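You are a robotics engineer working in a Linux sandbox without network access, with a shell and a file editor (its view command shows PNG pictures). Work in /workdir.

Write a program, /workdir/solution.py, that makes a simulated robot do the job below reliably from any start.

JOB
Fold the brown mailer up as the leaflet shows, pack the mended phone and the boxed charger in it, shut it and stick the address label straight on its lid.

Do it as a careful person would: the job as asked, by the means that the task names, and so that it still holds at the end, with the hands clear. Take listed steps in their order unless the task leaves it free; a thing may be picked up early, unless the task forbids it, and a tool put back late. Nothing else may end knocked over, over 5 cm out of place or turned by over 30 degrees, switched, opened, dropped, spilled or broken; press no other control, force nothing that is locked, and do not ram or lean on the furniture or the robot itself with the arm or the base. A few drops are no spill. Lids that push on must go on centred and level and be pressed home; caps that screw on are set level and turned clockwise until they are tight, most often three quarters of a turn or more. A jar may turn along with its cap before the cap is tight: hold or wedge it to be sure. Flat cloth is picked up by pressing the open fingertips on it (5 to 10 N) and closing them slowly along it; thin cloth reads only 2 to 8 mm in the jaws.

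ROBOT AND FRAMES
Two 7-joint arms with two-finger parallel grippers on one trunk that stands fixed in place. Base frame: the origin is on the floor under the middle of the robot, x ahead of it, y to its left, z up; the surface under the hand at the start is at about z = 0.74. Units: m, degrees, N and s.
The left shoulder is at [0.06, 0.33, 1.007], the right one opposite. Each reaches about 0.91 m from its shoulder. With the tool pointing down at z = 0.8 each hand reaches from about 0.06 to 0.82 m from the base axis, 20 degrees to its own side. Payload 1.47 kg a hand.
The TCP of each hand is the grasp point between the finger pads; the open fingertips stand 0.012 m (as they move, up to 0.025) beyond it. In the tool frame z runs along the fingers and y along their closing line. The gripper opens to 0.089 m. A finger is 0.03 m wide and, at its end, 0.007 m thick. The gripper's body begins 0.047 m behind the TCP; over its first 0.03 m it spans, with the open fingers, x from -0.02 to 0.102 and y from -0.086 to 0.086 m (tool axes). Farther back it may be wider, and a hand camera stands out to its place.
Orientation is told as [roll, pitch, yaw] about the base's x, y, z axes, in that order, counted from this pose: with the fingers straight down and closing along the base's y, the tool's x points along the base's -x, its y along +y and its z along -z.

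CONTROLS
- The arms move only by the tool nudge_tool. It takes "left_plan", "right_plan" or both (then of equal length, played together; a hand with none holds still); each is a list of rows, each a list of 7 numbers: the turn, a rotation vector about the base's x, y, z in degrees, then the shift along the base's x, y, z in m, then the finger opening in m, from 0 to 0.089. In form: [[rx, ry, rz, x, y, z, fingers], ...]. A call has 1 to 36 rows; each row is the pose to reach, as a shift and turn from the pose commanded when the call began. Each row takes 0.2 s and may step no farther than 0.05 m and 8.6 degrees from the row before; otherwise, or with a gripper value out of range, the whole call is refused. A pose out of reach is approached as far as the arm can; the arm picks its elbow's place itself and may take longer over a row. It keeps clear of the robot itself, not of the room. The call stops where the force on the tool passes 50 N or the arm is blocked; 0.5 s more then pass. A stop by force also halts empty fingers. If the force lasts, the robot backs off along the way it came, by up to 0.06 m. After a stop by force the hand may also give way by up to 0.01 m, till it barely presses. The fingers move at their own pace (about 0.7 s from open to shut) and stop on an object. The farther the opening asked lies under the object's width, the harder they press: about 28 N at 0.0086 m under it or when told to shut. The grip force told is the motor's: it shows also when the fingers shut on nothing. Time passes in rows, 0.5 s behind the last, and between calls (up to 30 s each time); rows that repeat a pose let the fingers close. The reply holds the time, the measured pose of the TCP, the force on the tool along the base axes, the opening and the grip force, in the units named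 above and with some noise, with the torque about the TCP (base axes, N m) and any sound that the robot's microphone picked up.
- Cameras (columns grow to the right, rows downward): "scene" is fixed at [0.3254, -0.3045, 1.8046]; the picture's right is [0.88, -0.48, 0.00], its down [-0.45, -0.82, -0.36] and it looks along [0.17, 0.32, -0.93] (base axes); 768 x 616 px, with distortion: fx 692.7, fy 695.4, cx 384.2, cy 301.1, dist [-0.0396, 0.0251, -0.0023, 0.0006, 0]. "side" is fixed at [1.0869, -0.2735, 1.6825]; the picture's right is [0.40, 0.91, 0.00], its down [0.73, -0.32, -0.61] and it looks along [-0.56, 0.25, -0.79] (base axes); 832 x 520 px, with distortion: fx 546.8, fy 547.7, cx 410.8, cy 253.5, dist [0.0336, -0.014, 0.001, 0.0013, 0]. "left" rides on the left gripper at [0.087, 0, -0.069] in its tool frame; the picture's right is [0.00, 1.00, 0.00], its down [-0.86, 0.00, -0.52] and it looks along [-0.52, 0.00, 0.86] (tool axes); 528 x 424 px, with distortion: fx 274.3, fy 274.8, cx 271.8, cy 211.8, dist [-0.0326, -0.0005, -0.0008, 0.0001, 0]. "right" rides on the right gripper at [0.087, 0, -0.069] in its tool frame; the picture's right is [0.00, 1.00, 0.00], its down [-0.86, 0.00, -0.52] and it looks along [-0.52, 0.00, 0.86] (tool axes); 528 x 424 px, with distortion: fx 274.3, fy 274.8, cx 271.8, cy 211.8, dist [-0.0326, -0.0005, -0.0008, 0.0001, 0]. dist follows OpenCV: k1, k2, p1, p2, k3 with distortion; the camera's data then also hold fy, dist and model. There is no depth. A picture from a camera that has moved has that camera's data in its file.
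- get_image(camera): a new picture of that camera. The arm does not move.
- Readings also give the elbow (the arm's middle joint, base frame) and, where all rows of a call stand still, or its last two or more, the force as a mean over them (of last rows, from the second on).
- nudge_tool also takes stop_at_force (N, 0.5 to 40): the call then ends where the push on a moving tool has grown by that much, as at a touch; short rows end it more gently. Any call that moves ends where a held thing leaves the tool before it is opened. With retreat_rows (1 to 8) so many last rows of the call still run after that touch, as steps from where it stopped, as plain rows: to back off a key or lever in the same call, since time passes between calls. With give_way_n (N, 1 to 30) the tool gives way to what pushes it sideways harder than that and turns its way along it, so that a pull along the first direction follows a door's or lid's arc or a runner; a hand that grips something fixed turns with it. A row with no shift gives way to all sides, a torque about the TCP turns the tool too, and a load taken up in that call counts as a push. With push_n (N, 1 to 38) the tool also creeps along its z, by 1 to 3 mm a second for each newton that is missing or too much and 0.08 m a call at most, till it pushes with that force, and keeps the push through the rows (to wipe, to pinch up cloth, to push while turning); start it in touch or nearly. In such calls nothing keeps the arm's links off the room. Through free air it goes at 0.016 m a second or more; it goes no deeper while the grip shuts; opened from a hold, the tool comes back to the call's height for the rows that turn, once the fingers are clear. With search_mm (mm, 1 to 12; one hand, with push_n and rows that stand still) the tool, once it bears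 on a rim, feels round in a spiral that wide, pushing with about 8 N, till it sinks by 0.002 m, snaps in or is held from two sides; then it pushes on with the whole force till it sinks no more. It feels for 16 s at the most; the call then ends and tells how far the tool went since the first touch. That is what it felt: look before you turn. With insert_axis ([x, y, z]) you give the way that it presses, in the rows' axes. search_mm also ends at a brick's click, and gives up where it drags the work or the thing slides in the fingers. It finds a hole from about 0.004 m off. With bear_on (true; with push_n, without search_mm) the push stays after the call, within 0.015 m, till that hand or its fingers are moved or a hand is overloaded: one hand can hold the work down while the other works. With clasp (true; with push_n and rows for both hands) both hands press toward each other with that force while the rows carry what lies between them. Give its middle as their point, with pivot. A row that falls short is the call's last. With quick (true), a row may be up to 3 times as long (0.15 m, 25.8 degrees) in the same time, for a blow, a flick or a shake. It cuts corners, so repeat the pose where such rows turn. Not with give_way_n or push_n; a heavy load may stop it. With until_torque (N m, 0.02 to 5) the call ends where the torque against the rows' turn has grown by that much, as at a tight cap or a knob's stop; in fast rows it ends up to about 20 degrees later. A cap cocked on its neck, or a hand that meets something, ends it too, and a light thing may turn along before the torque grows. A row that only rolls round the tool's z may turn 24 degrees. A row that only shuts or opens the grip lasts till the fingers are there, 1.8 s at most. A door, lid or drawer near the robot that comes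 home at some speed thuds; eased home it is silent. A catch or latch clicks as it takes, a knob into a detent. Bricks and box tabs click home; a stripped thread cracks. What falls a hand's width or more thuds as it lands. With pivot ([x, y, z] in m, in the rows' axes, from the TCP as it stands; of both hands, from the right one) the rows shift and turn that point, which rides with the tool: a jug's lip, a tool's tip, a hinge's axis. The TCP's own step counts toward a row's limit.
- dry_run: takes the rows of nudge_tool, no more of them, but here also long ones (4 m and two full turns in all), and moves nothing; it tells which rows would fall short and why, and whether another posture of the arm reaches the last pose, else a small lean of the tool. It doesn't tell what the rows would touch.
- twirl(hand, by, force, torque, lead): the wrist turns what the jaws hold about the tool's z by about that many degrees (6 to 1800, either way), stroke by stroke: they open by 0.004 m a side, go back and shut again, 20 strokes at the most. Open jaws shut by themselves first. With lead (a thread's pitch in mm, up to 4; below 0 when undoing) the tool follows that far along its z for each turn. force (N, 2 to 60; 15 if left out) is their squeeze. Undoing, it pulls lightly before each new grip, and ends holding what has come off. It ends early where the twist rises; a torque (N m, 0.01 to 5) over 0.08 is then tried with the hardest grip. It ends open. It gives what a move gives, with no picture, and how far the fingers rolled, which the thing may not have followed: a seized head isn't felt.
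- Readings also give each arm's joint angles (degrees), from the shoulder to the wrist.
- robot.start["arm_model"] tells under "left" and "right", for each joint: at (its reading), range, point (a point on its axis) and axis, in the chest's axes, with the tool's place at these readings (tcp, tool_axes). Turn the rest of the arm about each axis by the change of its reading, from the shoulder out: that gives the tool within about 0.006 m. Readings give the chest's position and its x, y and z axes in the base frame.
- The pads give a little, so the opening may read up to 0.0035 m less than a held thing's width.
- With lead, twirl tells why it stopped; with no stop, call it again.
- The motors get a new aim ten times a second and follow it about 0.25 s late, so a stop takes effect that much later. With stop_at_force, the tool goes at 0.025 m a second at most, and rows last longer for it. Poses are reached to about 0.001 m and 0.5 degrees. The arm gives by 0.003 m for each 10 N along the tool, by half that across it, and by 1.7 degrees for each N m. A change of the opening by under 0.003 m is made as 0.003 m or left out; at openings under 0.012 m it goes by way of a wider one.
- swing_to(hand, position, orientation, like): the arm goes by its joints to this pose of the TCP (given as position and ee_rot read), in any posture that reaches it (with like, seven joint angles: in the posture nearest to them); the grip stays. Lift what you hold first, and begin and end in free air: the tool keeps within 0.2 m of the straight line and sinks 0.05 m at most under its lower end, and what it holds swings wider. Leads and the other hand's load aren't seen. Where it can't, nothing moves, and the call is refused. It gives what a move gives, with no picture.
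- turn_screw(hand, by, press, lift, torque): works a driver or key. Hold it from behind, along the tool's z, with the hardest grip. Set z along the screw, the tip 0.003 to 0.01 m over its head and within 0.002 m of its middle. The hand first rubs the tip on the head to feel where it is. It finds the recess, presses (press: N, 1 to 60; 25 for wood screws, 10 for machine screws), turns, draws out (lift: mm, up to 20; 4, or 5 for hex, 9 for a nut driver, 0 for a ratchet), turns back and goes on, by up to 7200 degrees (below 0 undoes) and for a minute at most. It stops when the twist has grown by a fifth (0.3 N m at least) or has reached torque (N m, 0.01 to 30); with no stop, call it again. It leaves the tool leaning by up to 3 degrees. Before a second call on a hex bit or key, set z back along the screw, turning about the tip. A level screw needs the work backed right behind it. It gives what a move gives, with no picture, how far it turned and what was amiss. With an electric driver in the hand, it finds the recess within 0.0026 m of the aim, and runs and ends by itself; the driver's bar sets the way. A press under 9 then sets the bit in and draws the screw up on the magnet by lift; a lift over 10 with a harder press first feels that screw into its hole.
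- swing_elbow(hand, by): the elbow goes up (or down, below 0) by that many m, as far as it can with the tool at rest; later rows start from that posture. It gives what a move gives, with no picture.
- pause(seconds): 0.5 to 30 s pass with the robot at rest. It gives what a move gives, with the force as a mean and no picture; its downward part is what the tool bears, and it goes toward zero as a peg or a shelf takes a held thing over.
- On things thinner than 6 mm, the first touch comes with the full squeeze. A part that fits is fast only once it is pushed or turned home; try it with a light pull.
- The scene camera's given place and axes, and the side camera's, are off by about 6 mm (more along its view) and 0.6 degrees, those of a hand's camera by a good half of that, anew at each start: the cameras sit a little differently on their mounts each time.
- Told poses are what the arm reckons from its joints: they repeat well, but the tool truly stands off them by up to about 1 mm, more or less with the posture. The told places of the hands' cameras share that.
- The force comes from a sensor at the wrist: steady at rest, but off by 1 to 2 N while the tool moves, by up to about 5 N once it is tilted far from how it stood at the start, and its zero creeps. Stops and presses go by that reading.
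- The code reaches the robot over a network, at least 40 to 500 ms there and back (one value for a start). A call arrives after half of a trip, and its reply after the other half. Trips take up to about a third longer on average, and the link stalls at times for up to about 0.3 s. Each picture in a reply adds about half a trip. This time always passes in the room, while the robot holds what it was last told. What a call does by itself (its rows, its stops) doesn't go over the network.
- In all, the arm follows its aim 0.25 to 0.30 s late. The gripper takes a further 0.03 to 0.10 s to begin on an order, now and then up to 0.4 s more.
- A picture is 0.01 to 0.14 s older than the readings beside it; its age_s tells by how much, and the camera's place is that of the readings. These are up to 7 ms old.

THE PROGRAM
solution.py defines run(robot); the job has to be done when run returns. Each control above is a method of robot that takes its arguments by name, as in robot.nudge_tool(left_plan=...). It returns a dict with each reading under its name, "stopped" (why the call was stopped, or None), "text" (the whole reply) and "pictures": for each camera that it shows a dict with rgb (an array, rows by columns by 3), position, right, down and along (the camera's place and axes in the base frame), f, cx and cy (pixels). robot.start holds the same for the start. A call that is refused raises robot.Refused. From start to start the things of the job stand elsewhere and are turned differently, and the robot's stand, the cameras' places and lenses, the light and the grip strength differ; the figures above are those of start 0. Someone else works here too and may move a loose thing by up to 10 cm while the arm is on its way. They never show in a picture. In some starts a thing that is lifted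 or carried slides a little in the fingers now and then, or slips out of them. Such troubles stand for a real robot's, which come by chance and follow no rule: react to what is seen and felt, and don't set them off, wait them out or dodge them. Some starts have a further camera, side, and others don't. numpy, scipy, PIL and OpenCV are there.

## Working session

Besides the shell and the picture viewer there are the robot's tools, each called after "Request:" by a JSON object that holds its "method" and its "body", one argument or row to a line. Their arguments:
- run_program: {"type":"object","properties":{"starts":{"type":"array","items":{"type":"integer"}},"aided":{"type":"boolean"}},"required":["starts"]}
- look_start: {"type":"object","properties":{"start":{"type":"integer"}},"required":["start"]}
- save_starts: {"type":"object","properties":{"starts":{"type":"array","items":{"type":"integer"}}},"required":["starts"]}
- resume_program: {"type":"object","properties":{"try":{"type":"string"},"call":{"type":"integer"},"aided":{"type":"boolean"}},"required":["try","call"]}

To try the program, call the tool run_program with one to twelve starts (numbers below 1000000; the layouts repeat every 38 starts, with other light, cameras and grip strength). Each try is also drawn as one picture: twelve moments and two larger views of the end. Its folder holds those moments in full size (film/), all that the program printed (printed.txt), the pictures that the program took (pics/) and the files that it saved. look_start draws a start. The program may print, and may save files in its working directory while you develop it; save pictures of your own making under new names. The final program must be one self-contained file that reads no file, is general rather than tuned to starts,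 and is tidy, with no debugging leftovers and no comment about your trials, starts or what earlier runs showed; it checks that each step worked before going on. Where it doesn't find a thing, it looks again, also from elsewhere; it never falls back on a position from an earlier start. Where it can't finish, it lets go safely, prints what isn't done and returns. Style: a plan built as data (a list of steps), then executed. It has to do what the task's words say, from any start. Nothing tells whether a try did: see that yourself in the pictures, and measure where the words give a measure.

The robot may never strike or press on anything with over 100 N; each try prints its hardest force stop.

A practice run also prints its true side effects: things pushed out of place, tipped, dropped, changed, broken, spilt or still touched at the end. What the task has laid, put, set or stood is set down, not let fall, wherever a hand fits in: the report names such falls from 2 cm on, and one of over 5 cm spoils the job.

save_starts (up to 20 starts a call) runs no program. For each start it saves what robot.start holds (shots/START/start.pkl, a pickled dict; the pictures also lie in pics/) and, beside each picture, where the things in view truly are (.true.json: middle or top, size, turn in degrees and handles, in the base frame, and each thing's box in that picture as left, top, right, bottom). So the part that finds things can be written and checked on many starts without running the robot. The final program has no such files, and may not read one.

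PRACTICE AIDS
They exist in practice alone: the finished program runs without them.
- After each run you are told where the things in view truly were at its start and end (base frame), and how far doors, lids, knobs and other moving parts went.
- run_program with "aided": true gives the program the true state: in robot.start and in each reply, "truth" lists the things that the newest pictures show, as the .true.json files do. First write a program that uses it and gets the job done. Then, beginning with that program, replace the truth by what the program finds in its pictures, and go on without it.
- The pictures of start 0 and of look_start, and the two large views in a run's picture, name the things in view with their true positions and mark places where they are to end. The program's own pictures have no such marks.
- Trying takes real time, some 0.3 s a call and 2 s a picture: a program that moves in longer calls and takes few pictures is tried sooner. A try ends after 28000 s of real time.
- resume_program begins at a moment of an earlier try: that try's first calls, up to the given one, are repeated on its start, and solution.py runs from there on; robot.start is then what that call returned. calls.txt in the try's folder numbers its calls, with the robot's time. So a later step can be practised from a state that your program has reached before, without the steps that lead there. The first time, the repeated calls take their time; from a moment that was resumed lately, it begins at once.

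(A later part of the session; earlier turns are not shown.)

Request:
{"method": "run_program", "body": {
  "starts": [47,54,38,67,60,66,72,57],
  "aided": true
}}

```text
start 47: the program ran to its end; ended at 70 s after 42 calls; force stops 0; side effects: post label is still touched; picture: runs/091_start47/film.png
truly, at the start (base frame, m): brown mailer middle [0.434, 0.051, 0.741], turned -116.0 degrees; mended phone middle [0.481, -0.378, 0.754], turned 155.0 degrees; brown mailer inside top [0.438, 0.049, 0.743], turned -116.0 degrees; boxed charger middle [0.53, -0.271, 0.756], turned 155.0 degrees; address label middle [0.431, 0.402, 0.815], turned -108.0 degrees; yellow job board middle [0.504, -0.328, 0.743], turned 155.0 degrees; brown mailer left front ear middle [0.41, 0.187, 0.741], turned to -0.0 degrees (shut 90.0, open 0.0); brown mailer right lid wing middle [0.535, -0.114, 0.741], turned to 0.0 degrees (shut 90.0, open 0.0); brown mailer right back ear middle [0.458, -0.085, 0.741], turned to 0.0 degrees (shut 90.0, open 0.0); brown mailer left outer wall middle [0.488, 0.163, 0.741], turned to -0.0 degrees (shut 90.0, open 0.0); brown mailer right inner wall middle [0.351, -0.121, 0.741], turned to -0.0 degrees (shut 90.0, open 0.0); brown mailer left wall top middle [0.502, 0.193, 0.741], turned to -0.0 degrees (shut 90.0, open 0.0); brown mailer right wall top middle [0.366, -0.091, 0.741], turned to -0.0 degrees (shut 90.0, open 0.0); brown mailer left inner wall middle [0.517, 0.223, 0.741], turned to -0.0 degrees (shut 90.0, open 0.0); brown mailer front wall middle [0.36, 0.086, 0.741], turned to 0.0 degrees (shut 90.0, open 0.0); brown mailer right outer wall middle [0.38, -0.061, 0.741], turned to -0.0 degrees (shut 90.0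, open 0.0)
truly, at the end (base frame, m): brown mailer middle [0.434, 0.051, 0.741], turned -116.0 degrees; mended phone middle [0.481, -0.378, 0.754], turned 155.0 degrees; brown mailer inside top [0.438, 0.049, 0.743], turned -116.0 degrees; boxed charger middle [0.53, -0.271, 0.756], turned 155.0 degrees; address label middle [0.492, -0.024, 0.888], turned -88.0 degrees; brown mailer back wall middle [0.508, 0.015, 0.741], turned to -0.0 degrees (shut 90.0, open 0.0); brown mailer right back ear middle [0.458, -0.085, 0.741], turned to 0.0 degrees (shut 90.0, open 0.0); brown mailer right outer wall middle [0.38, -0.061, 0.741], turned to -0.0 degrees (shut 90.0, open 0.0); brown mailer lid middle [0.58, -0.02, 0.741], turned to -0.0 degrees (shut 90.0, open 0.0); brown mailer right wall top middle [0.366, -0.091, 0.741], turned to -0.0 degrees (shut 90.0, open 0.0); brown mailer right lid wing middle [0.535, -0.114, 0.741], turned to 0.0 degrees (shut 90.0, open 0.0); brown mailer front wall middle [0.36, 0.086, 0.741], turned to 0.0 degrees (shut 90.0, open 0.0); brown mailer right front ear middle [0.313, -0.016, 0.741], turned to -0.0 degrees (shut 90.0, open 0.0); yellow job board middle [0.504, -0.328, 0.743], turned 155.0 degrees; brown mailer right inner wall middle [0.351, -0.121, 0.741], turned to -0.0 degrees (shut 90.0, open 0.0); brown mailer left back ear middle [0.555, 0.117, 0.741], turned to 0.0 degrees (shut 90.0, open 0.0)
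truly, parts that move: brown mailer left front ear turns from 90 (shut) to 0 (open) degrees: -0 at the start, -0 to -0 on the way, -0 at the end; brown mailer right lid wing turns from 90 (shut) to 0 (open) degrees: 0 at the start, 0 to 0 on the way, 0 at the end; brown mailer right back ear turns from 90 (shut) to 0 (open) degrees: 0 at the start, 0 to 0 on the way, 0 at the end; brown mailer left outer wall turns from 90 (shut) to 0 (open) degrees: -0 at the start, -0 to -0 on the way, -0 at the end; brown mailer right inner wall turns from 90 (shut) to 0 (open) degrees: -0 at the start, -0 to -0 on the way, -0 at the end; brown mailer left wall top turns from 90 (shut) to 0 (open) degrees: -0 at the start, -0 to -0 on the way, -0 at the end; brown mailer right wall top turns from 90 (shut) to 0 (open) degrees: -0 at the start, -0 to -0 on the way, -0 at the end; brown mailer left inner wall turns from 90 (shut) to 0 (open) degrees: -0 at the start, -0 to -0 on the way, -0 at the end
find the things: done
trial: done

start 54: the program ran to its end; ended at 71 s after 44 calls; force stops 0; side effects: post label is still touched; picture: runs/091_start54/film.png
truly, at the start (base frame, m): brown mailer middle [0.535, 0.082, 0.741], turned -62.0 degrees; mended phone middle [0.671, -0.34, 0.754], turned -110.0 degrees; brown mailer inside top [0.538, 0.084, 0.743], turned -62.0 degrees; boxed charger middle [0.562, -0.299, 0.756], turned -110.0 degrees; address label middle [0.439, 0.382, 0.815], turned -83.0 degrees; brown mailer left front ear middle [0.411, 0.145, 0.741], turned to -0.0 degrees (shut 90.0, open 0.0); brown mailer left wall top middle [0.462, 0.222, 0.741], turned to -0.0 degrees (shut 90.0, open 0.0); brown mailer left outer wall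 middle [0.477, 0.192, 0.741], turned to -0.0 degrees (shut 90.0, open 0.0); brown mailer left inner wall middle [0.446, 0.251, 0.741], turned to -0.0 degrees (shut 90.0, open 0.0); brown mailer left back ear middle [0.554, 0.219, 0.741], turned to 0.0 degrees (shut 90.0, open 0.0); brown mailer front wall middle [0.462, 0.044, 0.741], turned to 0.0 degrees (shut 90.0, open 0.0); label feeder middle [0.498, 0.389, 0.777], turned -83.0 degrees; brown mailer back wall middle [0.607, 0.12, 0.741], turned to -0.0 degrees (shut 90.0, open 0.0); brown mailer right front ear middle [0.515, -0.055, 0.741], turned to -0.0 degrees (shut 90.0, open 0.0); brown mailer left lid wing middle [0.63, 0.25, 0.741], turned to 0.0 degrees (shut 90.0, open 0.0); brown mailer right inner wall middle [0.623, -0.087, 0.741], turned to -0.0 degrees (shut 90.0, open 0.0)
truly, at the end (base frame, m): brown mailer middle [0.535, 0.082, 0.741], turned -62.0 degrees; mended phone middle [0.671, -0.34, 0.754], turned -110.0 degrees; brown mailer inside top [0.538, 0.084, 0.743], turned -62.0 degrees; boxed charger middle [0.562, -0.299, 0.756], turned -110.0 degrees; address label middle [0.49, -0.023, 0.893], turned -83.0 degrees; brown mailer front wall middle [0.462, 0.044, 0.741], turned to 0.0 degrees (shut 90.0, open 0.0); brown mailer right front ear middle [0.515, -0.055, 0.741], turned to -0.0 degrees (shut 90.0, open 0.0); brown mailer right outer wall middle [0.592, -0.028, 0.741], turned to -0.0 degrees (shut 90.0, open 0.0); yellow job board middle [0.62, -0.321, 0.743], turned -110.0 degrees; brown mailer left front ear middle [0.411, 0.145, 0.741], turned to -0.0 degrees (shut 90.0, open 0.0); brown mailer right wall top middle [0.608, -0.058, 0.741], turned to -0.0 degrees (shut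 90.0, open 0.0); brown mailer right inner wall middle [0.623, -0.087, 0.741], turned to -0.0 degrees (shut 90.0, open 0.0); brown mailer back wall middle [0.607, 0.12, 0.741], turned to -0.0 degrees (shut 90.0, open 0.0); brown mailer left outer wall middle [0.477, 0.192, 0.741], turned to -0.0 degrees (shut 90.0, open 0.0); brown mailer right back ear middle [0.658, 0.02, 0.741], turned to 0.0 degrees (shut 90.0, open 0.0); brown mailer left wall top middle [0.462, 0.222, 0.741], turned to -0.0 degrees (shut 90.0, open 0.0)
truly, parts that move: brown mailer left front ear turns from 90 (shut) to 0 (open) degrees: -0 at the start, -0 to -0 on the way, -0 at the end; brown mailer left wall top turns from 90 (shut) to 0 (open) degrees: -0 at the start, -0 to -0 on the way, -0 at the end; brown mailer left outer wall turns from 90 (shut) to 0 (open) degrees: -0 at the start, -0 to -0 on the way, -0 at the end; brown mailer left inner wall turns from 90 (shut) to 0 (open) degrees: -0 at the start, -0 to -0 on the way, -0 at the end; brown mailer left back ear turns from 90 (shut) to 0 (open) degrees: 0 at the start, 0 to 0 on the way, 0 at the end; brown mailer front wall turns from 90 (shut) to 0 (open) degrees: 0 at the start, 0 to 0 on the way, 0 at the end; brown mailer back wall turns from 90 (shut) to 0 (open) degrees: -0 at the start, -0 to -0 on the way, -0 at the end; brown mailer right front ear turns from 90 (shut) to 0 (open) degrees: -0 at the start, -0 to -0 on the way, -0 at the end
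find the things: done
trial: done

start 38: the program ran to its end; ended at 77 s after 54 calls; force stops 0; side effects: post label is still touched; picture: runs/091_start38/film.png
truly, at the start (base frame, m): brown mailer middle [0.498, 0.043, 0.741], turned -123.0 degrees; mended phone middle [0.64, -0.377, 0.754], turned -178.0 degrees; brown mailer inside top [0.501, 0.041, 0.743], turned -123.0 degrees; boxed charger middle [0.636, -0.26, 0.756], turned -178.0 degrees; address label middle [0.502, 0.331, 0.815], turned -96.0 degrees; brown mailer front wall middle [0.429, 0.088, 0.741], turned to 0.0 degrees (shut 90.0, open 0.0); brown mailer left front ear middle [0.492, 0.181, 0.741], turned to -0.0 degrees (shut 90.0, open 0.0); brown mailer left outer wall middle [0.565, 0.147, 0.741], turned to -0.0 degrees (shut 90.0, open 0.0); brown mailer left wall top middle [0.584, 0.175, 0.741], turned to -0.0 degrees (shut 90.0, open 0.0); label feeder middle [0.562, 0.324, 0.777], turned -96.0 degrees; brown mailer right front ear middle [0.369, -0.007, 0.741], turned to -0.0 degrees (shut 90.0, open 0.0); brown mailer left inner wall middle [0.602, 0.203, 0.741], turned to -0.0 degrees (shut 90.0, open 0.0); brown mailer back wall middle [0.567, -0.002, 0.741], turned to -0.0 degrees (shut 90.0, open 0.0); brown mailer left back ear middle [0.627, 0.094, 0.741], turned to 0.0 degrees (shut 90.0, open 0.0); brown mailer right outer wall middle [0.43, -0.061, 0.741], turned to -0.0 degrees (shut 90.0, open 0.0); brown mailer right wall top middle [0.412, -0.089, 0.741], turned to -0.0 degrees (shut 90.0, open 0.0)
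truly, at the end (base frame, m): brown mailer middle [0.498, 0.043, 0.741], turned -123.0 degrees; mended phone middle [0.64, -0.377, 0.754], turned -178.0 degrees; brown mailer inside top [0.501, 0.041, 0.743], turned -123.0 degrees; boxed charger middle [0.636, -0.26, 0.756], turned -178.0 degrees; address label middle [0.595, 0.21, 0.92], turned -123.0 degrees; label feeder middle [0.562, 0.324, 0.777], turned -96.0 degrees; brown mailer right inner wall middle [0.394, -0.117, 0.741], turned to -0.0 degrees (shut 90.0, open 0.0); brown mailer left inner wall middle [0.602, 0.203, 0.741], turned to -0.0 degrees (shut 90.0, open 0.0); brown mailer right wall top middle [0.412, -0.089, 0.741], turned to -0.0 degrees (shut 90.0, open 0.0); brown mailer left wall top middle [0.584, 0.175, 0.741], turned to -0.0 degrees (shut 90.0, open 0.0); brown mailer left outer wall middle [0.565, 0.147, 0.741], turned to -0.0 degrees (shut 90.0, open 0.0); brown mailer right outer wall middle [0.43, -0.061, 0.741], turned to -0.0 degrees (shut 90.0, open 0.0); brown mailer right front ear middle [0.369, -0.007, 0.741], turned to -0.0 degrees (shut 90.0, open 0.0); brown mailer left front ear middle [0.492, 0.181, 0.741], turned to -0.0 degrees (shut 90.0, open 0.0); brown mailer left back ear middle [0.627, 0.094, 0.741], turned to 0.0 degrees (shut 90.0, open 0.0); brown mailer right back ear middle [0.504, -0.095, 0.741], turned to 0.0 degrees (shut 90.0, open 0.0)
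truly, parts that move: brown mailer front wall turns from 90 (shut) to 0 (open) degrees: 0 at the start, 0 to 0 on the way, 0 at the end; brown mailer left front ear turns from 90 (shut) to 0 (open) degrees: -0 at the start, -0 to -0 on the way, -0 at the end; brown mailer left outer wall turns from 90 (shut) to 0 (open) degrees: -0 at the start, -0 to -0 on the way, -0 at the end; brown mailer left wall top turns from 90 (shut) to 0 (open) degrees: -0 at the start, -0 to -0 on the way, -0 at the end; brown mailer right front ear turns from 90 (shut) to 0 (open) degrees: -0 at the start, -0 to -0 on the way, -0 at the end; brown mailer left inner wall turns from 90 (shut) to 0 (open) degrees: -0 at the start, -0 to -0 on the way, -0 at the end; brown mailer back wall turns from 90 (shut) to 0 (open) degrees: -0 at the start, -0 to -0 on the way, -0 at the end; brown mailer left back ear turns from 90 (shut) to 0 (open) degrees: 0 at the start, 0 to 0 on the way, 0 at the end
find the things: done
trial: it found no way there; nothing moved
Not done: trial

start 67: the program ran to its end; ended at 77 s after 56 calls; force stops 0; side effects: post label is still touched; post label does not stay where it was left; picture: runs/091_start67/film.png
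truly, at the start (base frame, m): brown mailer middle [0.535, 0.073, 0.741], turned -145.0 degrees; mended phone middle [0.611, -0.294, 0.754], turned -66.0 degrees; brown mailer inside top [0.537, 0.07, 0.743], turned -145.0 degrees; boxed charger middle [0.504, -0.341, 0.756], turned -66.0 degrees; address label middle [0.51, 0.375, 0.815], turned -94.0 degrees; brown mailer right lid wing middle [0.543, -0.12, 0.741], turned to 0.0 degrees (shut 90.0, open 0.0); brown mailer right back ear middle [0.489, -0.057, 0.741], turned to 0.0 degrees (shut 90.0, open 0.0); brown mailer right inner wall middle [0.379, -0.036, 0.741], turned to -0.0 degrees (shut 90.0, open 0.0); yellow job board middle [0.561, -0.316, 0.743], turned -66.0 degrees; brown mailer right wall top middle [0.406, -0.017, 0.741], turned to -0.0 degrees (shut 90.0, open 0.0); brown mailer right front ear middle [0.397, 0.075, 0.741], turned to -0.0 degrees (shut 90.0, open 0.0); brown mailer right outer wall middle [0.433, 0.002, 0.741], turned to -0.0 degrees (shut 90.0, open 0.0); brown mailer front wall middle [0.488, 0.14, 0.741], turned to 0.0 degrees (shut 90.0, open 0.0); brown mailer lid middle [0.628, -0.06, 0.741], turned to -0.0 degrees (shut 90.0, open 0.0); brown mailer tuck flap middle [0.672, -0.123, 0.741], turned to -0.0 degrees (shut 90.0, open 0.0); brown mailer back wall middle [0.582, 0.006, 0.741], turned to -0.0 degrees (shut 90.0, open 0.0)
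truly, at the end (base frame, m): brown mailer middle [0.535, 0.073, 0.741], turned -145.0 degrees; mended phone middle [0.611, -0.294, 0.754], turned -66.0 degrees; brown mailer inside top [0.537, 0.07, 0.743], turned -145.0 degrees; boxed charger middle [0.504, -0.341, 0.756], turned -66.0 degrees; address label middle [0.455, 0.167, 0.919], turned -88.0 degrees; brown mailer front wall middle [0.488, 0.14, 0.741], turned to 0.0 degrees (shut 90.0, open 0.0); brown mailer left front ear middle [0.581, 0.204, 0.741], turned to -0.0 degrees (shut 90.0, open 0.0); yellow job board middle [0.561, -0.316, 0.743], turned -66.0 degrees; brown mailer right lid wing middle [0.543, -0.12, 0.741], turned to 0.0 degrees (shut 90.0, open 0.0); brown mailer right front ear middle [0.397, 0.075, 0.741], turned to -0.0 degrees (shut 90.0, open 0.0); brown mailer left outer wall middle [0.637, 0.144, 0.741], turned to -0.0 degrees (shut 90.0, open 0.0); brown mailer right back ear middle [0.489, -0.057, 0.741], turned to 0.0 degrees (shut 90.0, open 0.0); brown mailer right outer wall middle [0.433, 0.002, 0.741], turned to -0.0 degrees (shut 90.0, open 0.0); label feeder middle [0.57, 0.371, 0.777], turned -94.0 degrees; brown mailer left wall top middle [0.664, 0.164, 0.741], turned to -0.0 degrees (shut 90.0, open 0.0); brown mailer back wall middle [0.582, 0.006, 0.741], turned to -0.0 degrees (shut 90.0, open 0.0)
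truly, parts that move: brown mailer right lid wing turns from 90 (shut) to 0 (open) degrees: 0 at the start, 0 to 0 on the way, 0 at the end; brown mailer right back ear turns from 90 (shut) to 0 (open) degrees: 0 at the start, 0 to 0 on the way, 0 at the end; brown mailer right inner wall turns from 90 (shut) to 0 (open) degrees: -0 at the start, -0 to -0 on the way, -0 at the end; brown mailer right wall top turns from 90 (shut) to 0 (open) degrees: -0 at the start, -0 to -0 on the way, -0 at the end; brown mailer right front ear turns from 90 (shut) to 0 (open) degrees: -0 at the start, -0 to -0 on the way, -0 at the end; brown mailer right outer wall turns from 90 (shut) to 0 (open) degrees: -0 at the start, -0 to -0 on the way, -0 at the end; brown mailer front wall turns from 90 (shut) to 0 (open) degrees: 0 at the start, 0 to 0 on the way, 0 at the end; brown mailer lid turns from 90 (shut) to 0 (open) degrees: -0 at the start, -0 to -0 on the way, -0 at the end
find the things: done
trial: it found no way there; nothing moved
Not done: trial

start 60: the program ran to its end; ended at 70 s after 40 calls; force stops 0; side effects: post label is still touched; picture: runs/091_start60/film.png
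truly, at the start (base frame, m): brown mailer middle [0.462, -0.033, 0.741], turned -138.0 degrees; mended phone middle [0.575, -0.401, 0.754], turned 117.0 degrees; brown mailer inside top [0.465, -0.036, 0.743], turned -138.0 degrees; boxed charger middle [0.68, -0.348, 0.756], turned 117.0 degrees; address label middle [0.5, 0.268, 0.815], turned -83.0 degrees; brown mailer right lid wing middle [0.492, -0.223, 0.741], turned to 0.0 degrees (shut 90.0, open 0.0); brown mailer left front ear middle [0.493, 0.102, 0.741], turned to -0.0 degrees (shut 90.0, open 0.0); brown mailer front wall middle [0.408, 0.028, 0.741], turned to 0.0 degrees (shut 90.0, open 0.0); brown mailer right back ear middle [0.432, -0.168, 0.741], turned to 0.0 degrees (shut 90.0, open 0.0); brown mailer left outer wall middle [0.555, 0.05, 0.741], turned to -0.0 degrees (shut 90.0, open 0.0); brown mailer left wall top middle [0.58, 0.072, 0.741], turned to -0.0 degrees (shut 90.0, open 0.0); brown mailer lid middle [0.57, -0.154, 0.741], turned to -0.0 degrees (shut 90.0, open 0.0); brown mailer tuck flap middle [0.621, -0.211, 0.741], turned to -0.0 degrees (shut 90.0, open 0.0); brown mailer left inner wall middle [0.605, 0.094, 0.741], turned to -0.0 degrees (shut 90.0, open 0.0); brown mailer back wall middle [0.517, -0.094, 0.741], turned to -0.0 degrees (shut 90.0, open 0.0); brown mailer right outer wall middle [0.37, -0.115, 0.741], turned to -0.0 degrees (shut 90.0, open 0.0)
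truly, at the end (base frame, m): brown mailer middle [0.462, -0.033, 0.741], turned -138.0 degrees; mended phone middle [0.575, -0.401, 0.754], turned 117.0 degrees; brown mailer inside top [0.465, -0.036, 0.743], turned -138.0 degrees; boxed charger middle [0.68, -0.348, 0.756], turned 117.0 degrees; address label middle [0.493, -0.024, 0.89], turned -90.0 degrees; brown mailer front wall middle [0.408, 0.028, 0.741], turned to 0.0 degrees (shut 90.0, open 0.0); brown mailer lid middle [0.57, -0.154, 0.741], turned to -0.0 degrees (shut 90.0, open 0.0); brown mailer tuck flap middle [0.621, -0.211, 0.741], turned to -0.0 degrees (shut 90.0, open 0.0); brown mailer right lid wing middle [0.492, -0.223, 0.741], turned to 0.0 degrees (shut 90.0, open 0.0); brown mailer left outer wall middle [0.555, 0.05, 0.741], turned to -0.0 degrees (shut 90.0, open 0.0); brown mailer left front ear middle [0.493, 0.102, 0.741], turned to -0.0 degrees (shut 90.0, open 0.0); brown mailer back wall middle [0.517, -0.094, 0.741], turned to -0.0 degrees (shut 90.0, open 0.0); brown mailer left wall top middle [0.58, 0.072, 0.741], turned to -0.0 degrees (shut 90.0, open 0.0); brown mailer left back ear middle [0.6, -0.018, 0.741], turned to 0.0 degrees (shut 90.0, open 0.0); brown mailer right front ear middle [0.325, -0.047, 0.741], turned to -0.0 degrees (shut 90.0, open 0.0); brown mailer right outer wall middle [0.37, -0.115, 0.741], turned to -0.0 degrees (shut 90.0, open 0.0)
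truly, parts that move: brown mailer right lid wing turns from 90 (shut) to 0 (open) degrees: 0 at the start, 0 to 0 on the way, 0 at the end; brown mailer left front ear turns from 90 (shut) to 0 (open) degrees: -0 at the start, -0 to -0 on the way, -0 at the end; brown mailer front wall turns from 90 (shut) to 0 (open) degrees: 0 at the start, 0 to 0 on the way, 0 at the end; brown mailer right back ear turns from 90 (shut) to 0 (open) degrees: 0 at the start, 0 to 0 on the way, 0 at the end; brown mailer left outer wall turns from 90 (shut) to 0 (open) degrees: -0 at the start, -0 to -0 on the way, -0 at the end; brown mailer left wall top turns from 90 (shut) to 0 (open) degrees: -0 at the start, -0 to -0 on the way, -0 at the end; brown mailer lid turns from 90 (shut) to 0 (open) degrees: -0 at the start, -0 to -0 on the way, -0 at the end; brown mailer tuck flap turns from 90 (shut) to 0 (open) degrees: -0 at the start, -0 to -0 on the way, -0 at the end
find the things: done
trial: done

start 66: the program ran to its end; ended at 78 s after 44 calls; force stops 0; side effects: post label is still touched; picture: runs/091_start66/film.png
truly, at the start (base frame, m): brown mailer middle [0.41, 0.104, 0.741], turned -104.0 degrees; mended phone middle [0.528, -0.353, 0.754], turned 168.0 degrees; brown mailer inside top [0.413, 0.103, 0.743], turned -104.0 degrees; boxed charger middle [0.553, -0.239, 0.756], turned 168.0 degrees; address label middle [0.515, 0.382, 0.815], turned -84.0 degrees; brown mailer left wall top middle [0.448, 0.257, 0.741], turned to -0.0 degrees (shut 90.0, open 0.0); brown mailer left inner wall middle [0.456, 0.289, 0.741], turned to -0.0 degrees (shut 90.0, open 0.0); brown mailer left outer wall middle [0.44, 0.224, 0.741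], turned to -0.0 degrees (shut 90.0, open 0.0); brown mailer left back ear middle [0.515, 0.193, 0.741], turned to 0.0 degrees (shut 90.0, open 0.0); brown mailer left front ear middle [0.359, 0.232, 0.741], turned to -0.0 degrees (shut 90.0, open 0.0); label feeder middle [0.574, 0.388, 0.777], turned -84.0 degrees; brown mailer left lid wing middle [0.593, 0.165, 0.741], turned to 0.0 degrees (shut 90.0, open 0.0); brown mailer right inner wall middle [0.363, -0.081, 0.741], turned to -0.0 degrees (shut 90.0, open 0.0); brown mailer back wall middle [0.489, 0.083, 0.741], turned to -0.0 degrees (shut 90.0, open 0.0); brown mailer right wall top middle [0.371, -0.049, 0.741], turned to -0.0 degrees (shut 90.0, open 0.0); brown mailer right back ear middle [0.46, -0.025, 0.741], turned to 0.0 degrees (shut 90.0, open 0.0)
truly, at the end (base frame, m): brown mailer middle [0.41, 0.104, 0.741], turned -104.0 degrees; mended phone middle [0.528, -0.353, 0.754], turned 168.0 degrees; brown mailer inside top [0.413, 0.103, 0.743], turned -104.0 degrees; boxed charger middle [0.553, -0.239, 0.756], turned 168.0 degrees; address label middle [0.493, -0.025, 0.889], turned -87.0 degrees; brown mailer right back ear middle [0.46, -0.025, 0.741], turned to 0.0 degrees (shut 90.0, open 0.0); brown mailer right outer wall middle [0.379, -0.017, 0.741], turned to -0.0 degrees (shut 90.0, open 0.0); brown mailer right lid wing middle [0.541, -0.037, 0.741], turned to 0.0 degrees (shut 90.0, open 0.0); brown mailer back wall middle [0.489, 0.083, 0.741], turned to -0.0 degrees (shut 90.0, open 0.0); brown mailer right wall top middle [0.371, -0.049, 0.741], turned to -0.0 degrees (shut 90.0, open 0.0); yellow job board middle [0.54, -0.299, 0.743], turned 168.0 degrees; brown mailer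 right inner wall middle [0.363, -0.081, 0.741], turned to -0.0 degrees (shut 90.0, open 0.0); brown mailer lid middle [0.567, 0.064, 0.741], turned to -0.0 degrees (shut 90.0, open 0.0); brown mailer right front ear middle [0.304, 0.014, 0.741], turned to -0.0 degrees (shut 90.0, open 0.0); brown mailer front wall middle [0.33, 0.124, 0.741], turned to 0.0 degrees (shut 90.0, open 0.0); brown mailer tuck flap middle [0.641, 0.045, 0.741], turned to -0.0 degrees (shut 90.0, open 0.0)
truly, parts that move: brown mailer left wall top turns from 90 (shut) to 0 (open) degrees: -0 at the start, -0 to -0 on the way, -0 at the end; brown mailer left inner wall turns from 90 (shut) to 0 (open) degrees: -0 at the start, -0 to -0 on the way, -0 at the end; brown mailer left outer wall turns from 90 (shut) to 0 (open) degrees: -0 at the start, -0 to -0 on the way, -0 at the end; brown mailer left back ear turns from 90 (shut) to 0 (open) degrees: 0 at the start, 0 to 0 on the way, 0 at the end; brown mailer left front ear turns from 90 (shut) to 0 (open) degrees: -0 at the start, -0 to -0 on the way, -0 at the end; brown mailer left lid wing turns from 90 (shut) to 0 (open) degrees: 0 at the start, 0 to 0 on the way, 0 at the end; brown mailer right inner wall turns from 90 (shut) to 0 (open) degrees: -0 at the start, -0 to -0 on the way, -0 at the end; brown mailer back wall turns from 90 (shut) to 0 (open) degrees: -0 at the start, -0 to -0 on the way, -0 at the end
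find the things: done
trial: done

start 72: the program ran to its end; ended at 70 s after 40 calls; force stops 0; side effects: post label is still touched; picture: runs/091_start72/film.png
truly, at the start (base frame, m): brown mailer middle [0.473, -0.09, 0.741], turned -114.0 degrees; mended phone middle [0.372, -0.377, 0.754], turned -12.0 degrees; brown mailer inside top [0.477, -0.092, 0.743], turned -114.0 degrees; boxed charger middle [0.347, -0.492, 0.756], turned -12.0 degrees; address label middle [0.38, 0.245, 0.815], turned -71.0 degrees; brown mailer left front ear middle [0.444, 0.045, 0.741], turned to -0.0 degrees (shut 90.0, open 0.0); brown mailer left outer wall middle [0.523, 0.023, 0.741], turned to -0.0 degrees (shut 90.0, open 0.0); brown mailer left wall top middle [0.536, 0.054, 0.741], turned to -0.0 degrees (shut 90.0, open 0.0); yellow job board middle [0.36, -0.431, 0.743], turned -12.0 degrees; brown mailer left inner wall middle [0.549, 0.085, 0.741], turned to -0.0 degrees (shut 90.0, open 0.0); brown mailer front wall middle [0.398, -0.058, 0.741], turned to 0.0 degrees (shut 90.0, open 0.0); brown mailer right inner wall middle [0.397, -0.265, 0.741], turned to -0.0 degrees (shut 90.0, open 0.0); brown mailer left back ear middle [0.592, -0.019, 0.741], turned to 0.0 degrees (shut 90.0, open 0.0); brown mailer right wall top middle [0.41, -0.235, 0.741], turned to -0.0 degrees (shut 90.0, open 0.0); label feeder middle [0.437, 0.264, 0.777], turned -71.0 degrees; brown mailer right back ear middle [0.502, -0.226, 0.741], turned to 0.0 degrees (shut 90.0, open 0.0)
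truly, at the end (base frame, m): brown mailer middle [0.473, -0.09, 0.741], turned -114.0 degrees; mended phone middle [0.372, -0.377, 0.754], turned -12.0 degrees; brown mailer inside top [0.477, -0.092, 0.743], turned -114.0 degrees; boxed charger middle [0.347, -0.492, 0.756], turned -12.0 degrees; address label middle [0.492, -0.025, 0.89], turned -92.0 degrees; brown mailer left front ear middle [0.444, 0.045, 0.741], turned to -0.0 degrees (shut 90.0, open 0.0); brown mailer left outer wall middle [0.523, 0.023, 0.741], turned to -0.0 degrees (shut 90.0, open 0.0); brown mailer front wall middle [0.398, -0.058, 0.741], turned to 0.0 degrees (shut 90.0, open 0.0); brown mailer left wall top middle [0.536, 0.054, 0.741], turned to -0.0 degrees (shut 90.0, open 0.0); brown mailer right lid wing middle [0.58, -0.251, 0.741], turned to 0.0 degrees (shut 90.0, open 0.0); brown mailer right back ear middle [0.502, -0.226, 0.741], turned to 0.0 degrees (shut 90.0, open 0.0); brown mailer lid middle [0.622, -0.155, 0.741], turned to -0.0 degrees (shut 90.0, open 0.0); brown mailer back wall middle [0.548, -0.123, 0.741], turned to -0.0 degrees (shut 90.0, open 0.0); brown mailer left inner wall middle [0.549, 0.085, 0.741], turned to -0.0 degrees (shut 90.0, open 0.0); brown mailer left back ear middle [0.592, -0.019, 0.741], turned to 0.0 degrees (shut 90.0, open 0.0); brown mailer right outer wall middle [0.423, -0.204, 0.741], turned to -0.0 degrees (shut 90.0, open 0.0)
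truly, parts that move: brown mailer left front ear turns from 90 (shut) to 0 (open) degrees: -0 at the start, -0 to -0 on the way, -0 at the end; brown mailer left outer wall turns from 90 (shut) to 0 (open) degrees: -0 at the start, -0 to -0 on the way, -0 at the end; brown mailer left wall top turns from 90 (shut) to 0 (open) degrees: -0 at the start, -0 to -0 on the way, -0 at the end; brown mailer left inner wall turns from 90 (shut) to 0 (open) degrees: -0 at the start, -0 to -0 on the way, -0 at the end; brown mailer front wall turns from 90 (shut) to 0 (open) degrees: 0 at the start, 0 to 0 on the way, 0 at the end; brown mailer right inner wall turns from 90 (shut) to 0 (open) degrees: -0 at the start, -0 to -0 on the way, -0 at the end; brown mailer left back ear turns from 90 (shut) to 0 (open) degrees: 0 at the start, 0 to 0 on the way, 0 at the end; brown mailer right wall top turns from 90 (shut) to 0 (open) degrees: -0 at the start, -0 to -0 on the way, -0 at the end
find the things: done
trial: done

start 57: the program ran to its end; ended at 88 s after 42 calls; force stops 0; side effects: post label is still touched; picture: runs/091_start57/film.png
truly, at the start (base frame, m): brown mailer middle [0.496, 0.056, 0.741], turned -87.0 degrees; mended phone middle [0.534, -0.335, 0.754], turned 56.0 degrees; brown mailer inside top [0.5, 0.056, 0.743], turned -87.0 degrees; boxed charger middle [0.632, -0.399, 0.756], turned 56.0 degrees; address label middle [0.567, 0.328, 0.815], turned -102.0 degrees; yellow job board middle [0.58, -0.365, 0.743], turned 56.0 degrees; brown mailer left front ear middle [0.409, 0.163, 0.741], turned to -0.0 degrees (shut 90.0, open 0.0); brown mailer left outer wall middle [0.489, 0.179, 0.741], turned to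 -0.0 degrees (shut 90.0, open 0.0); brown mailer left wall top middle [0.487, 0.213, 0.741], turned to -0.0 degrees (shut 90.0, open 0.0); brown mailer left inner wall middle [0.485, 0.246, 0.741], turned to -0.0 degrees (shut 90.0, open 0.0); brown mailer front wall middle [0.415, 0.051, 0.741], turned to 0.0 degrees (shut 90.0, open 0.0); brown mailer left back ear middle [0.57, 0.173, 0.741], turned to 0.0 degrees (shut 90.0, open 0.0); brown mailer right inner wall middle [0.508, -0.135, 0.741], turned to -0.0 degrees (shut 90.0, open 0.0); brown mailer back wall middle [0.578, 0.06, 0.741], turned to -0.0 degrees (shut 90.0, open 0.0); brown mailer right wall top middle [0.506, -0.102, 0.741], turned to -0.0 degrees (shut 90.0, open 0.0); label feeder middle [0.626, 0.315, 0.777], turned -102.0 degrees
truly, at the end (base frame, m): brown mailer middle [0.496, 0.056, 0.741], turned -87.0 degrees; mended phone middle [0.534, -0.335, 0.754], turned 56.0 degrees; brown mailer inside top [0.5, 0.056, 0.743], turned -87.0 degrees; boxed charger middle [0.632, -0.399, 0.756], turned 56.0 degrees; address label middle [0.492, -0.025, 0.889], turned -88.0 degrees; brown mailer right front ear middle [0.423, -0.062, 0.741], turned to -0.0 degrees (shut 90.0, open 0.0); brown mailer front wall middle [0.415, 0.051, 0.741], turned to 0.0 degrees (shut 90.0, open 0.0); brown mailer right outer wall middle [0.504, -0.068, 0.741], turned to -0.0 degrees (shut 90.0, open 0.0); brown mailer right wall top middle [0.506, -0.102, 0.741], turned to -0.0 degrees (shut 90.0, open 0.0); brown mailer right inner wall middle [0.508, -0.135, 0.741], turned to -0.0 degrees (shut 90.0, open 0.0); brown mailer right back ear middle [0.583, -0.052, 0.741], turned to 0.0 degrees (shut 90.0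, open 0.0); brown mailer back wall middle [0.578, 0.06, 0.741], turned to -0.0 degrees (shut 90.0, open 0.0); yellow job board middle [0.58, -0.365, 0.743], turned 56.0 degrees; brown mailer left front ear middle [0.409, 0.163, 0.741], turned to -0.0 degrees (shut 90.0, open 0.0); brown mailer left outer wall middle [0.489, 0.179, 0.741], turned to -0.0 degrees (shut 90.0, open 0.0); brown mailer right lid wing middle [0.665, -0.039, 0.741], turned to 0.0 degrees (shut 90.0, open 0.0)
truly, parts that move: brown mailer left front ear turns from 90 (shut) to 0 (open) degrees: -0 at the start, -0 to -0 on the way, -0 at the end; brown mailer left outer wall turns from 90 (shut) to 0 (open) degrees: -0 at the start, -0 to -0 on the way, -0 at the end; brown mailer left wall top turns from 90 (shut) to 0 (open) degrees: -0 at the start, -0 to -0 on the way, -0 at the end; brown mailer left inner wall turns from 90 (shut) to 0 (open) degrees: -0 at the start, -0 to -0 on the way, -0 at the end; brown mailer front wall turns from 90 (shut) to 0 (open) degrees: 0 at the start, 0 to 0 on the way, 0 at the end; brown mailer left back ear turns from 90 (shut) to 0 (open) degrees: 0 at the start, 0 to 0 on the way, 0 at the end; brown mailer right inner wall turns from 90 (shut) to 0 (open) degrees: -0 at the start, -0 to -0 on the way, -0 at the end; brown mailer back wall turns from 90 (shut) to 0 (open) degrees: -0 at the start, -0 to -0 on the way, -0 at the end
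find the things: done
trial: done
```

```bash
cd /workdir; ls; ls runs | tail -20; for s in 38 67; do echo == $s; cat runs/091_start$s/log.txt | sed -E 's/ (F|B|lfe|rfe|lbe|rbe|lo|lt|li|ro|rt|ri)=[-0-9\/]+//g' | cut -c1-300 | tail -40; done
```

```text
dev
pics
runs
shots
solution.py
src
start0
085_start54
086_start43
086_start50
086_start54
086_start58
087_start47
087_start54
087_start68
087_start81
088_start68
089_start47
090_start47
091_start38
091_start47
091_start54
091_start57
091_start60
091_start66
091_start67
091_start72
== 38
== find the things @0
  3   23s survey [survey] 1392/1437 s0.57 s0.80 s0.58 s0.79 edge 330.5{'board': [638.0, -323.0, -178.0], 'feeder': [549.0, 325.0, -6.0], 'phone': [641.0, -378.0, -87.0], 'charger': [637.0, -260.0, -177.0]} 498 43 -33.0 e(0.2 -0.7 0.1)  | l -45 147 220 F0 0 0 o88.9 | r 162 -172 220 F-0 0 -0 o88.9
== trial @18
  4   44s find [trial/look_for_label] s0.35 s0.73 label [502.0, 330.0, -6.0] e(-0.1 -0.9 -0.2) true [0.502, 0.331, 0.815] y-96.0 t0 z[0.815, 0.816] 498 43 -33.0 e(29.6 -60.5 34.5)  | l -26 275 195 F0 0 0 o0.0 | r 53 -190 172 F0 -0 0 o0.0
      style -10 40 [ -4. -29.   0. 165. 101.  18. -19.] [ 64.  16.   0. 130.  86. -38.  53.]  | l -26 275 195 F0 0 0 o0.0 | r 53 -190 172 F0 -0 0 o0.0
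  5   48s find [trial/peel_label] s0.62 s0.73 label [502.0, 330.0, -6.0] e(-0.2 -1.2 -0.3) true [0.502, 0.331, 0.815] y-96.0 t0 z[0.815, 0.816] 498 43 -33.0 e(29.9 -60.6 34.5)  | l -23 371 161 F0 -0 -0 o0.0 | r 53 -190 172 F0 -0 -0 o0.0
  6   60s find [trial/peel_label] s0.46 s0.22 s0.07 label None  true [0.472, 0.334, 0.897] y-95.0 t9 z[0.89, 0.905] 498 43 -33.0 e(29.9 -60.6 34.5)  | l -23 371 161 F0 -0 -0 o0.3 | r 53 -190 172 F-0 -0 -0 o0.0
   REFUSED swing_to it found no way there; nothing moved
   REFUSED swing_to it found no way there; nothing moved
   REFUSED swing_to it found no way there; nothing moved
  7   70s track [let_go] 44/460 442/461  498 43 -33.2 e(0.3 -0.5 0.3)  | l -92 99 200 F0 -0 0 o0.3 | r 134 -231 200 F-0 0 0 o39.9
   AMISS it found no way there; nothing moved
  8   76s track [let_go] 449/459  498 43 -33.2 e(0.4 -0.4 0.3)  | l -10 200 200 F0 -0 -0 o0.3 | r -10 -200 200 F-0 -0 -0 o39.9
real 195.62185215950012
== 67
== find the things @0
  3   23s survey [survey] 1115/1141 s0.60 s0.84 s0.66 s0.82 edge 378.5{'board': [558.0, -318.0, -67.0], 'feeder': [556.0, 372.0, -5.0], 'phone': [610.0, -295.0, 23.0], 'charger': [503.0, -342.0, -66.0]} 535 73 -55.0 e(-0.8 -1.1 -0.1)  | l -92 72 220 F-0 0 0 o88.9 | r 220 -146 220 F0 0 -0 o88.9
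== trial @18
  4   44s find [trial/look_for_label] s0.35 s0.68 label [509.0, 376.0, -4.0] e(-1.5 0.5 0.3) true [0.51, 0.375, 0.815] y-94.0 t0 z[0.815, 0.816] 535 73 -55.0 e(53.8 -93.0 56.5)  | l -18 320 195 F-0 0 0 o0.0 | r 54 -190 172 F-0 0 0 o0.0
      style -10 40 [-13. -27.   0. 163.  96.  23. -18.] [ 64.  16.   0. 130.  86. -38.  53.]  | l -18 320 195 F-0 0 0 o0.0 | r 54 -190 172 F-0 0 0 o0.0
  5   48s find [trial/peel_label] s0.79 s0.78 label [509.0, 376.0, -4.0] e(-1.5 0.4 0.2) true [0.51, 0.375, 0.815] y-94.0 t0 z[0.815, 0.816] 535 73 -55.0 e(53.8 -93.0 56.5)  | l -16 415 161 F1 0 -0 o0.0 | r 54 -190 172 F-0 0 -0 o0.0
  6   60s find [trial/peel_label] s0.61 s0.30 s0.21 label None  true [0.479, 0.377, 0.891] y-93.0 t25 z[0.879, 0.904] 535 73 -55.0 e(53.8 -93.0 56.5)  | l -16 414 161 F1 0 -0 o0.4 | r 54 -190 172 F-0 0 -0 o0.0
   REFUSED swing_to it found no way there; nothing moved
   REFUSED swing_to it found no way there; nothing moved
   REFUSED swing_to it found no way there; nothing moved
   REFUSED swing_to it found no way there; nothing moved
  7   71s track [let_go] 38/376 68/365 LOST 535 73 -55.1 e(53.9 -93.0 56.6)  | l -10 200 200 F-0 0 0 o0.4 | r -10 -200 199 F-0 0 -0 o40.2
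   AMISS it found no way there; nothing moved
  8   76s track [let_go] 34/413 61/397 LOST 535 73 -55.1 e(53.9 -93.0 56.6)  | l -10 200 200 F0 1 0 o40.2 | r -10 -200 200 F0 0 -0 o40.2
real 172.10215425491333
```

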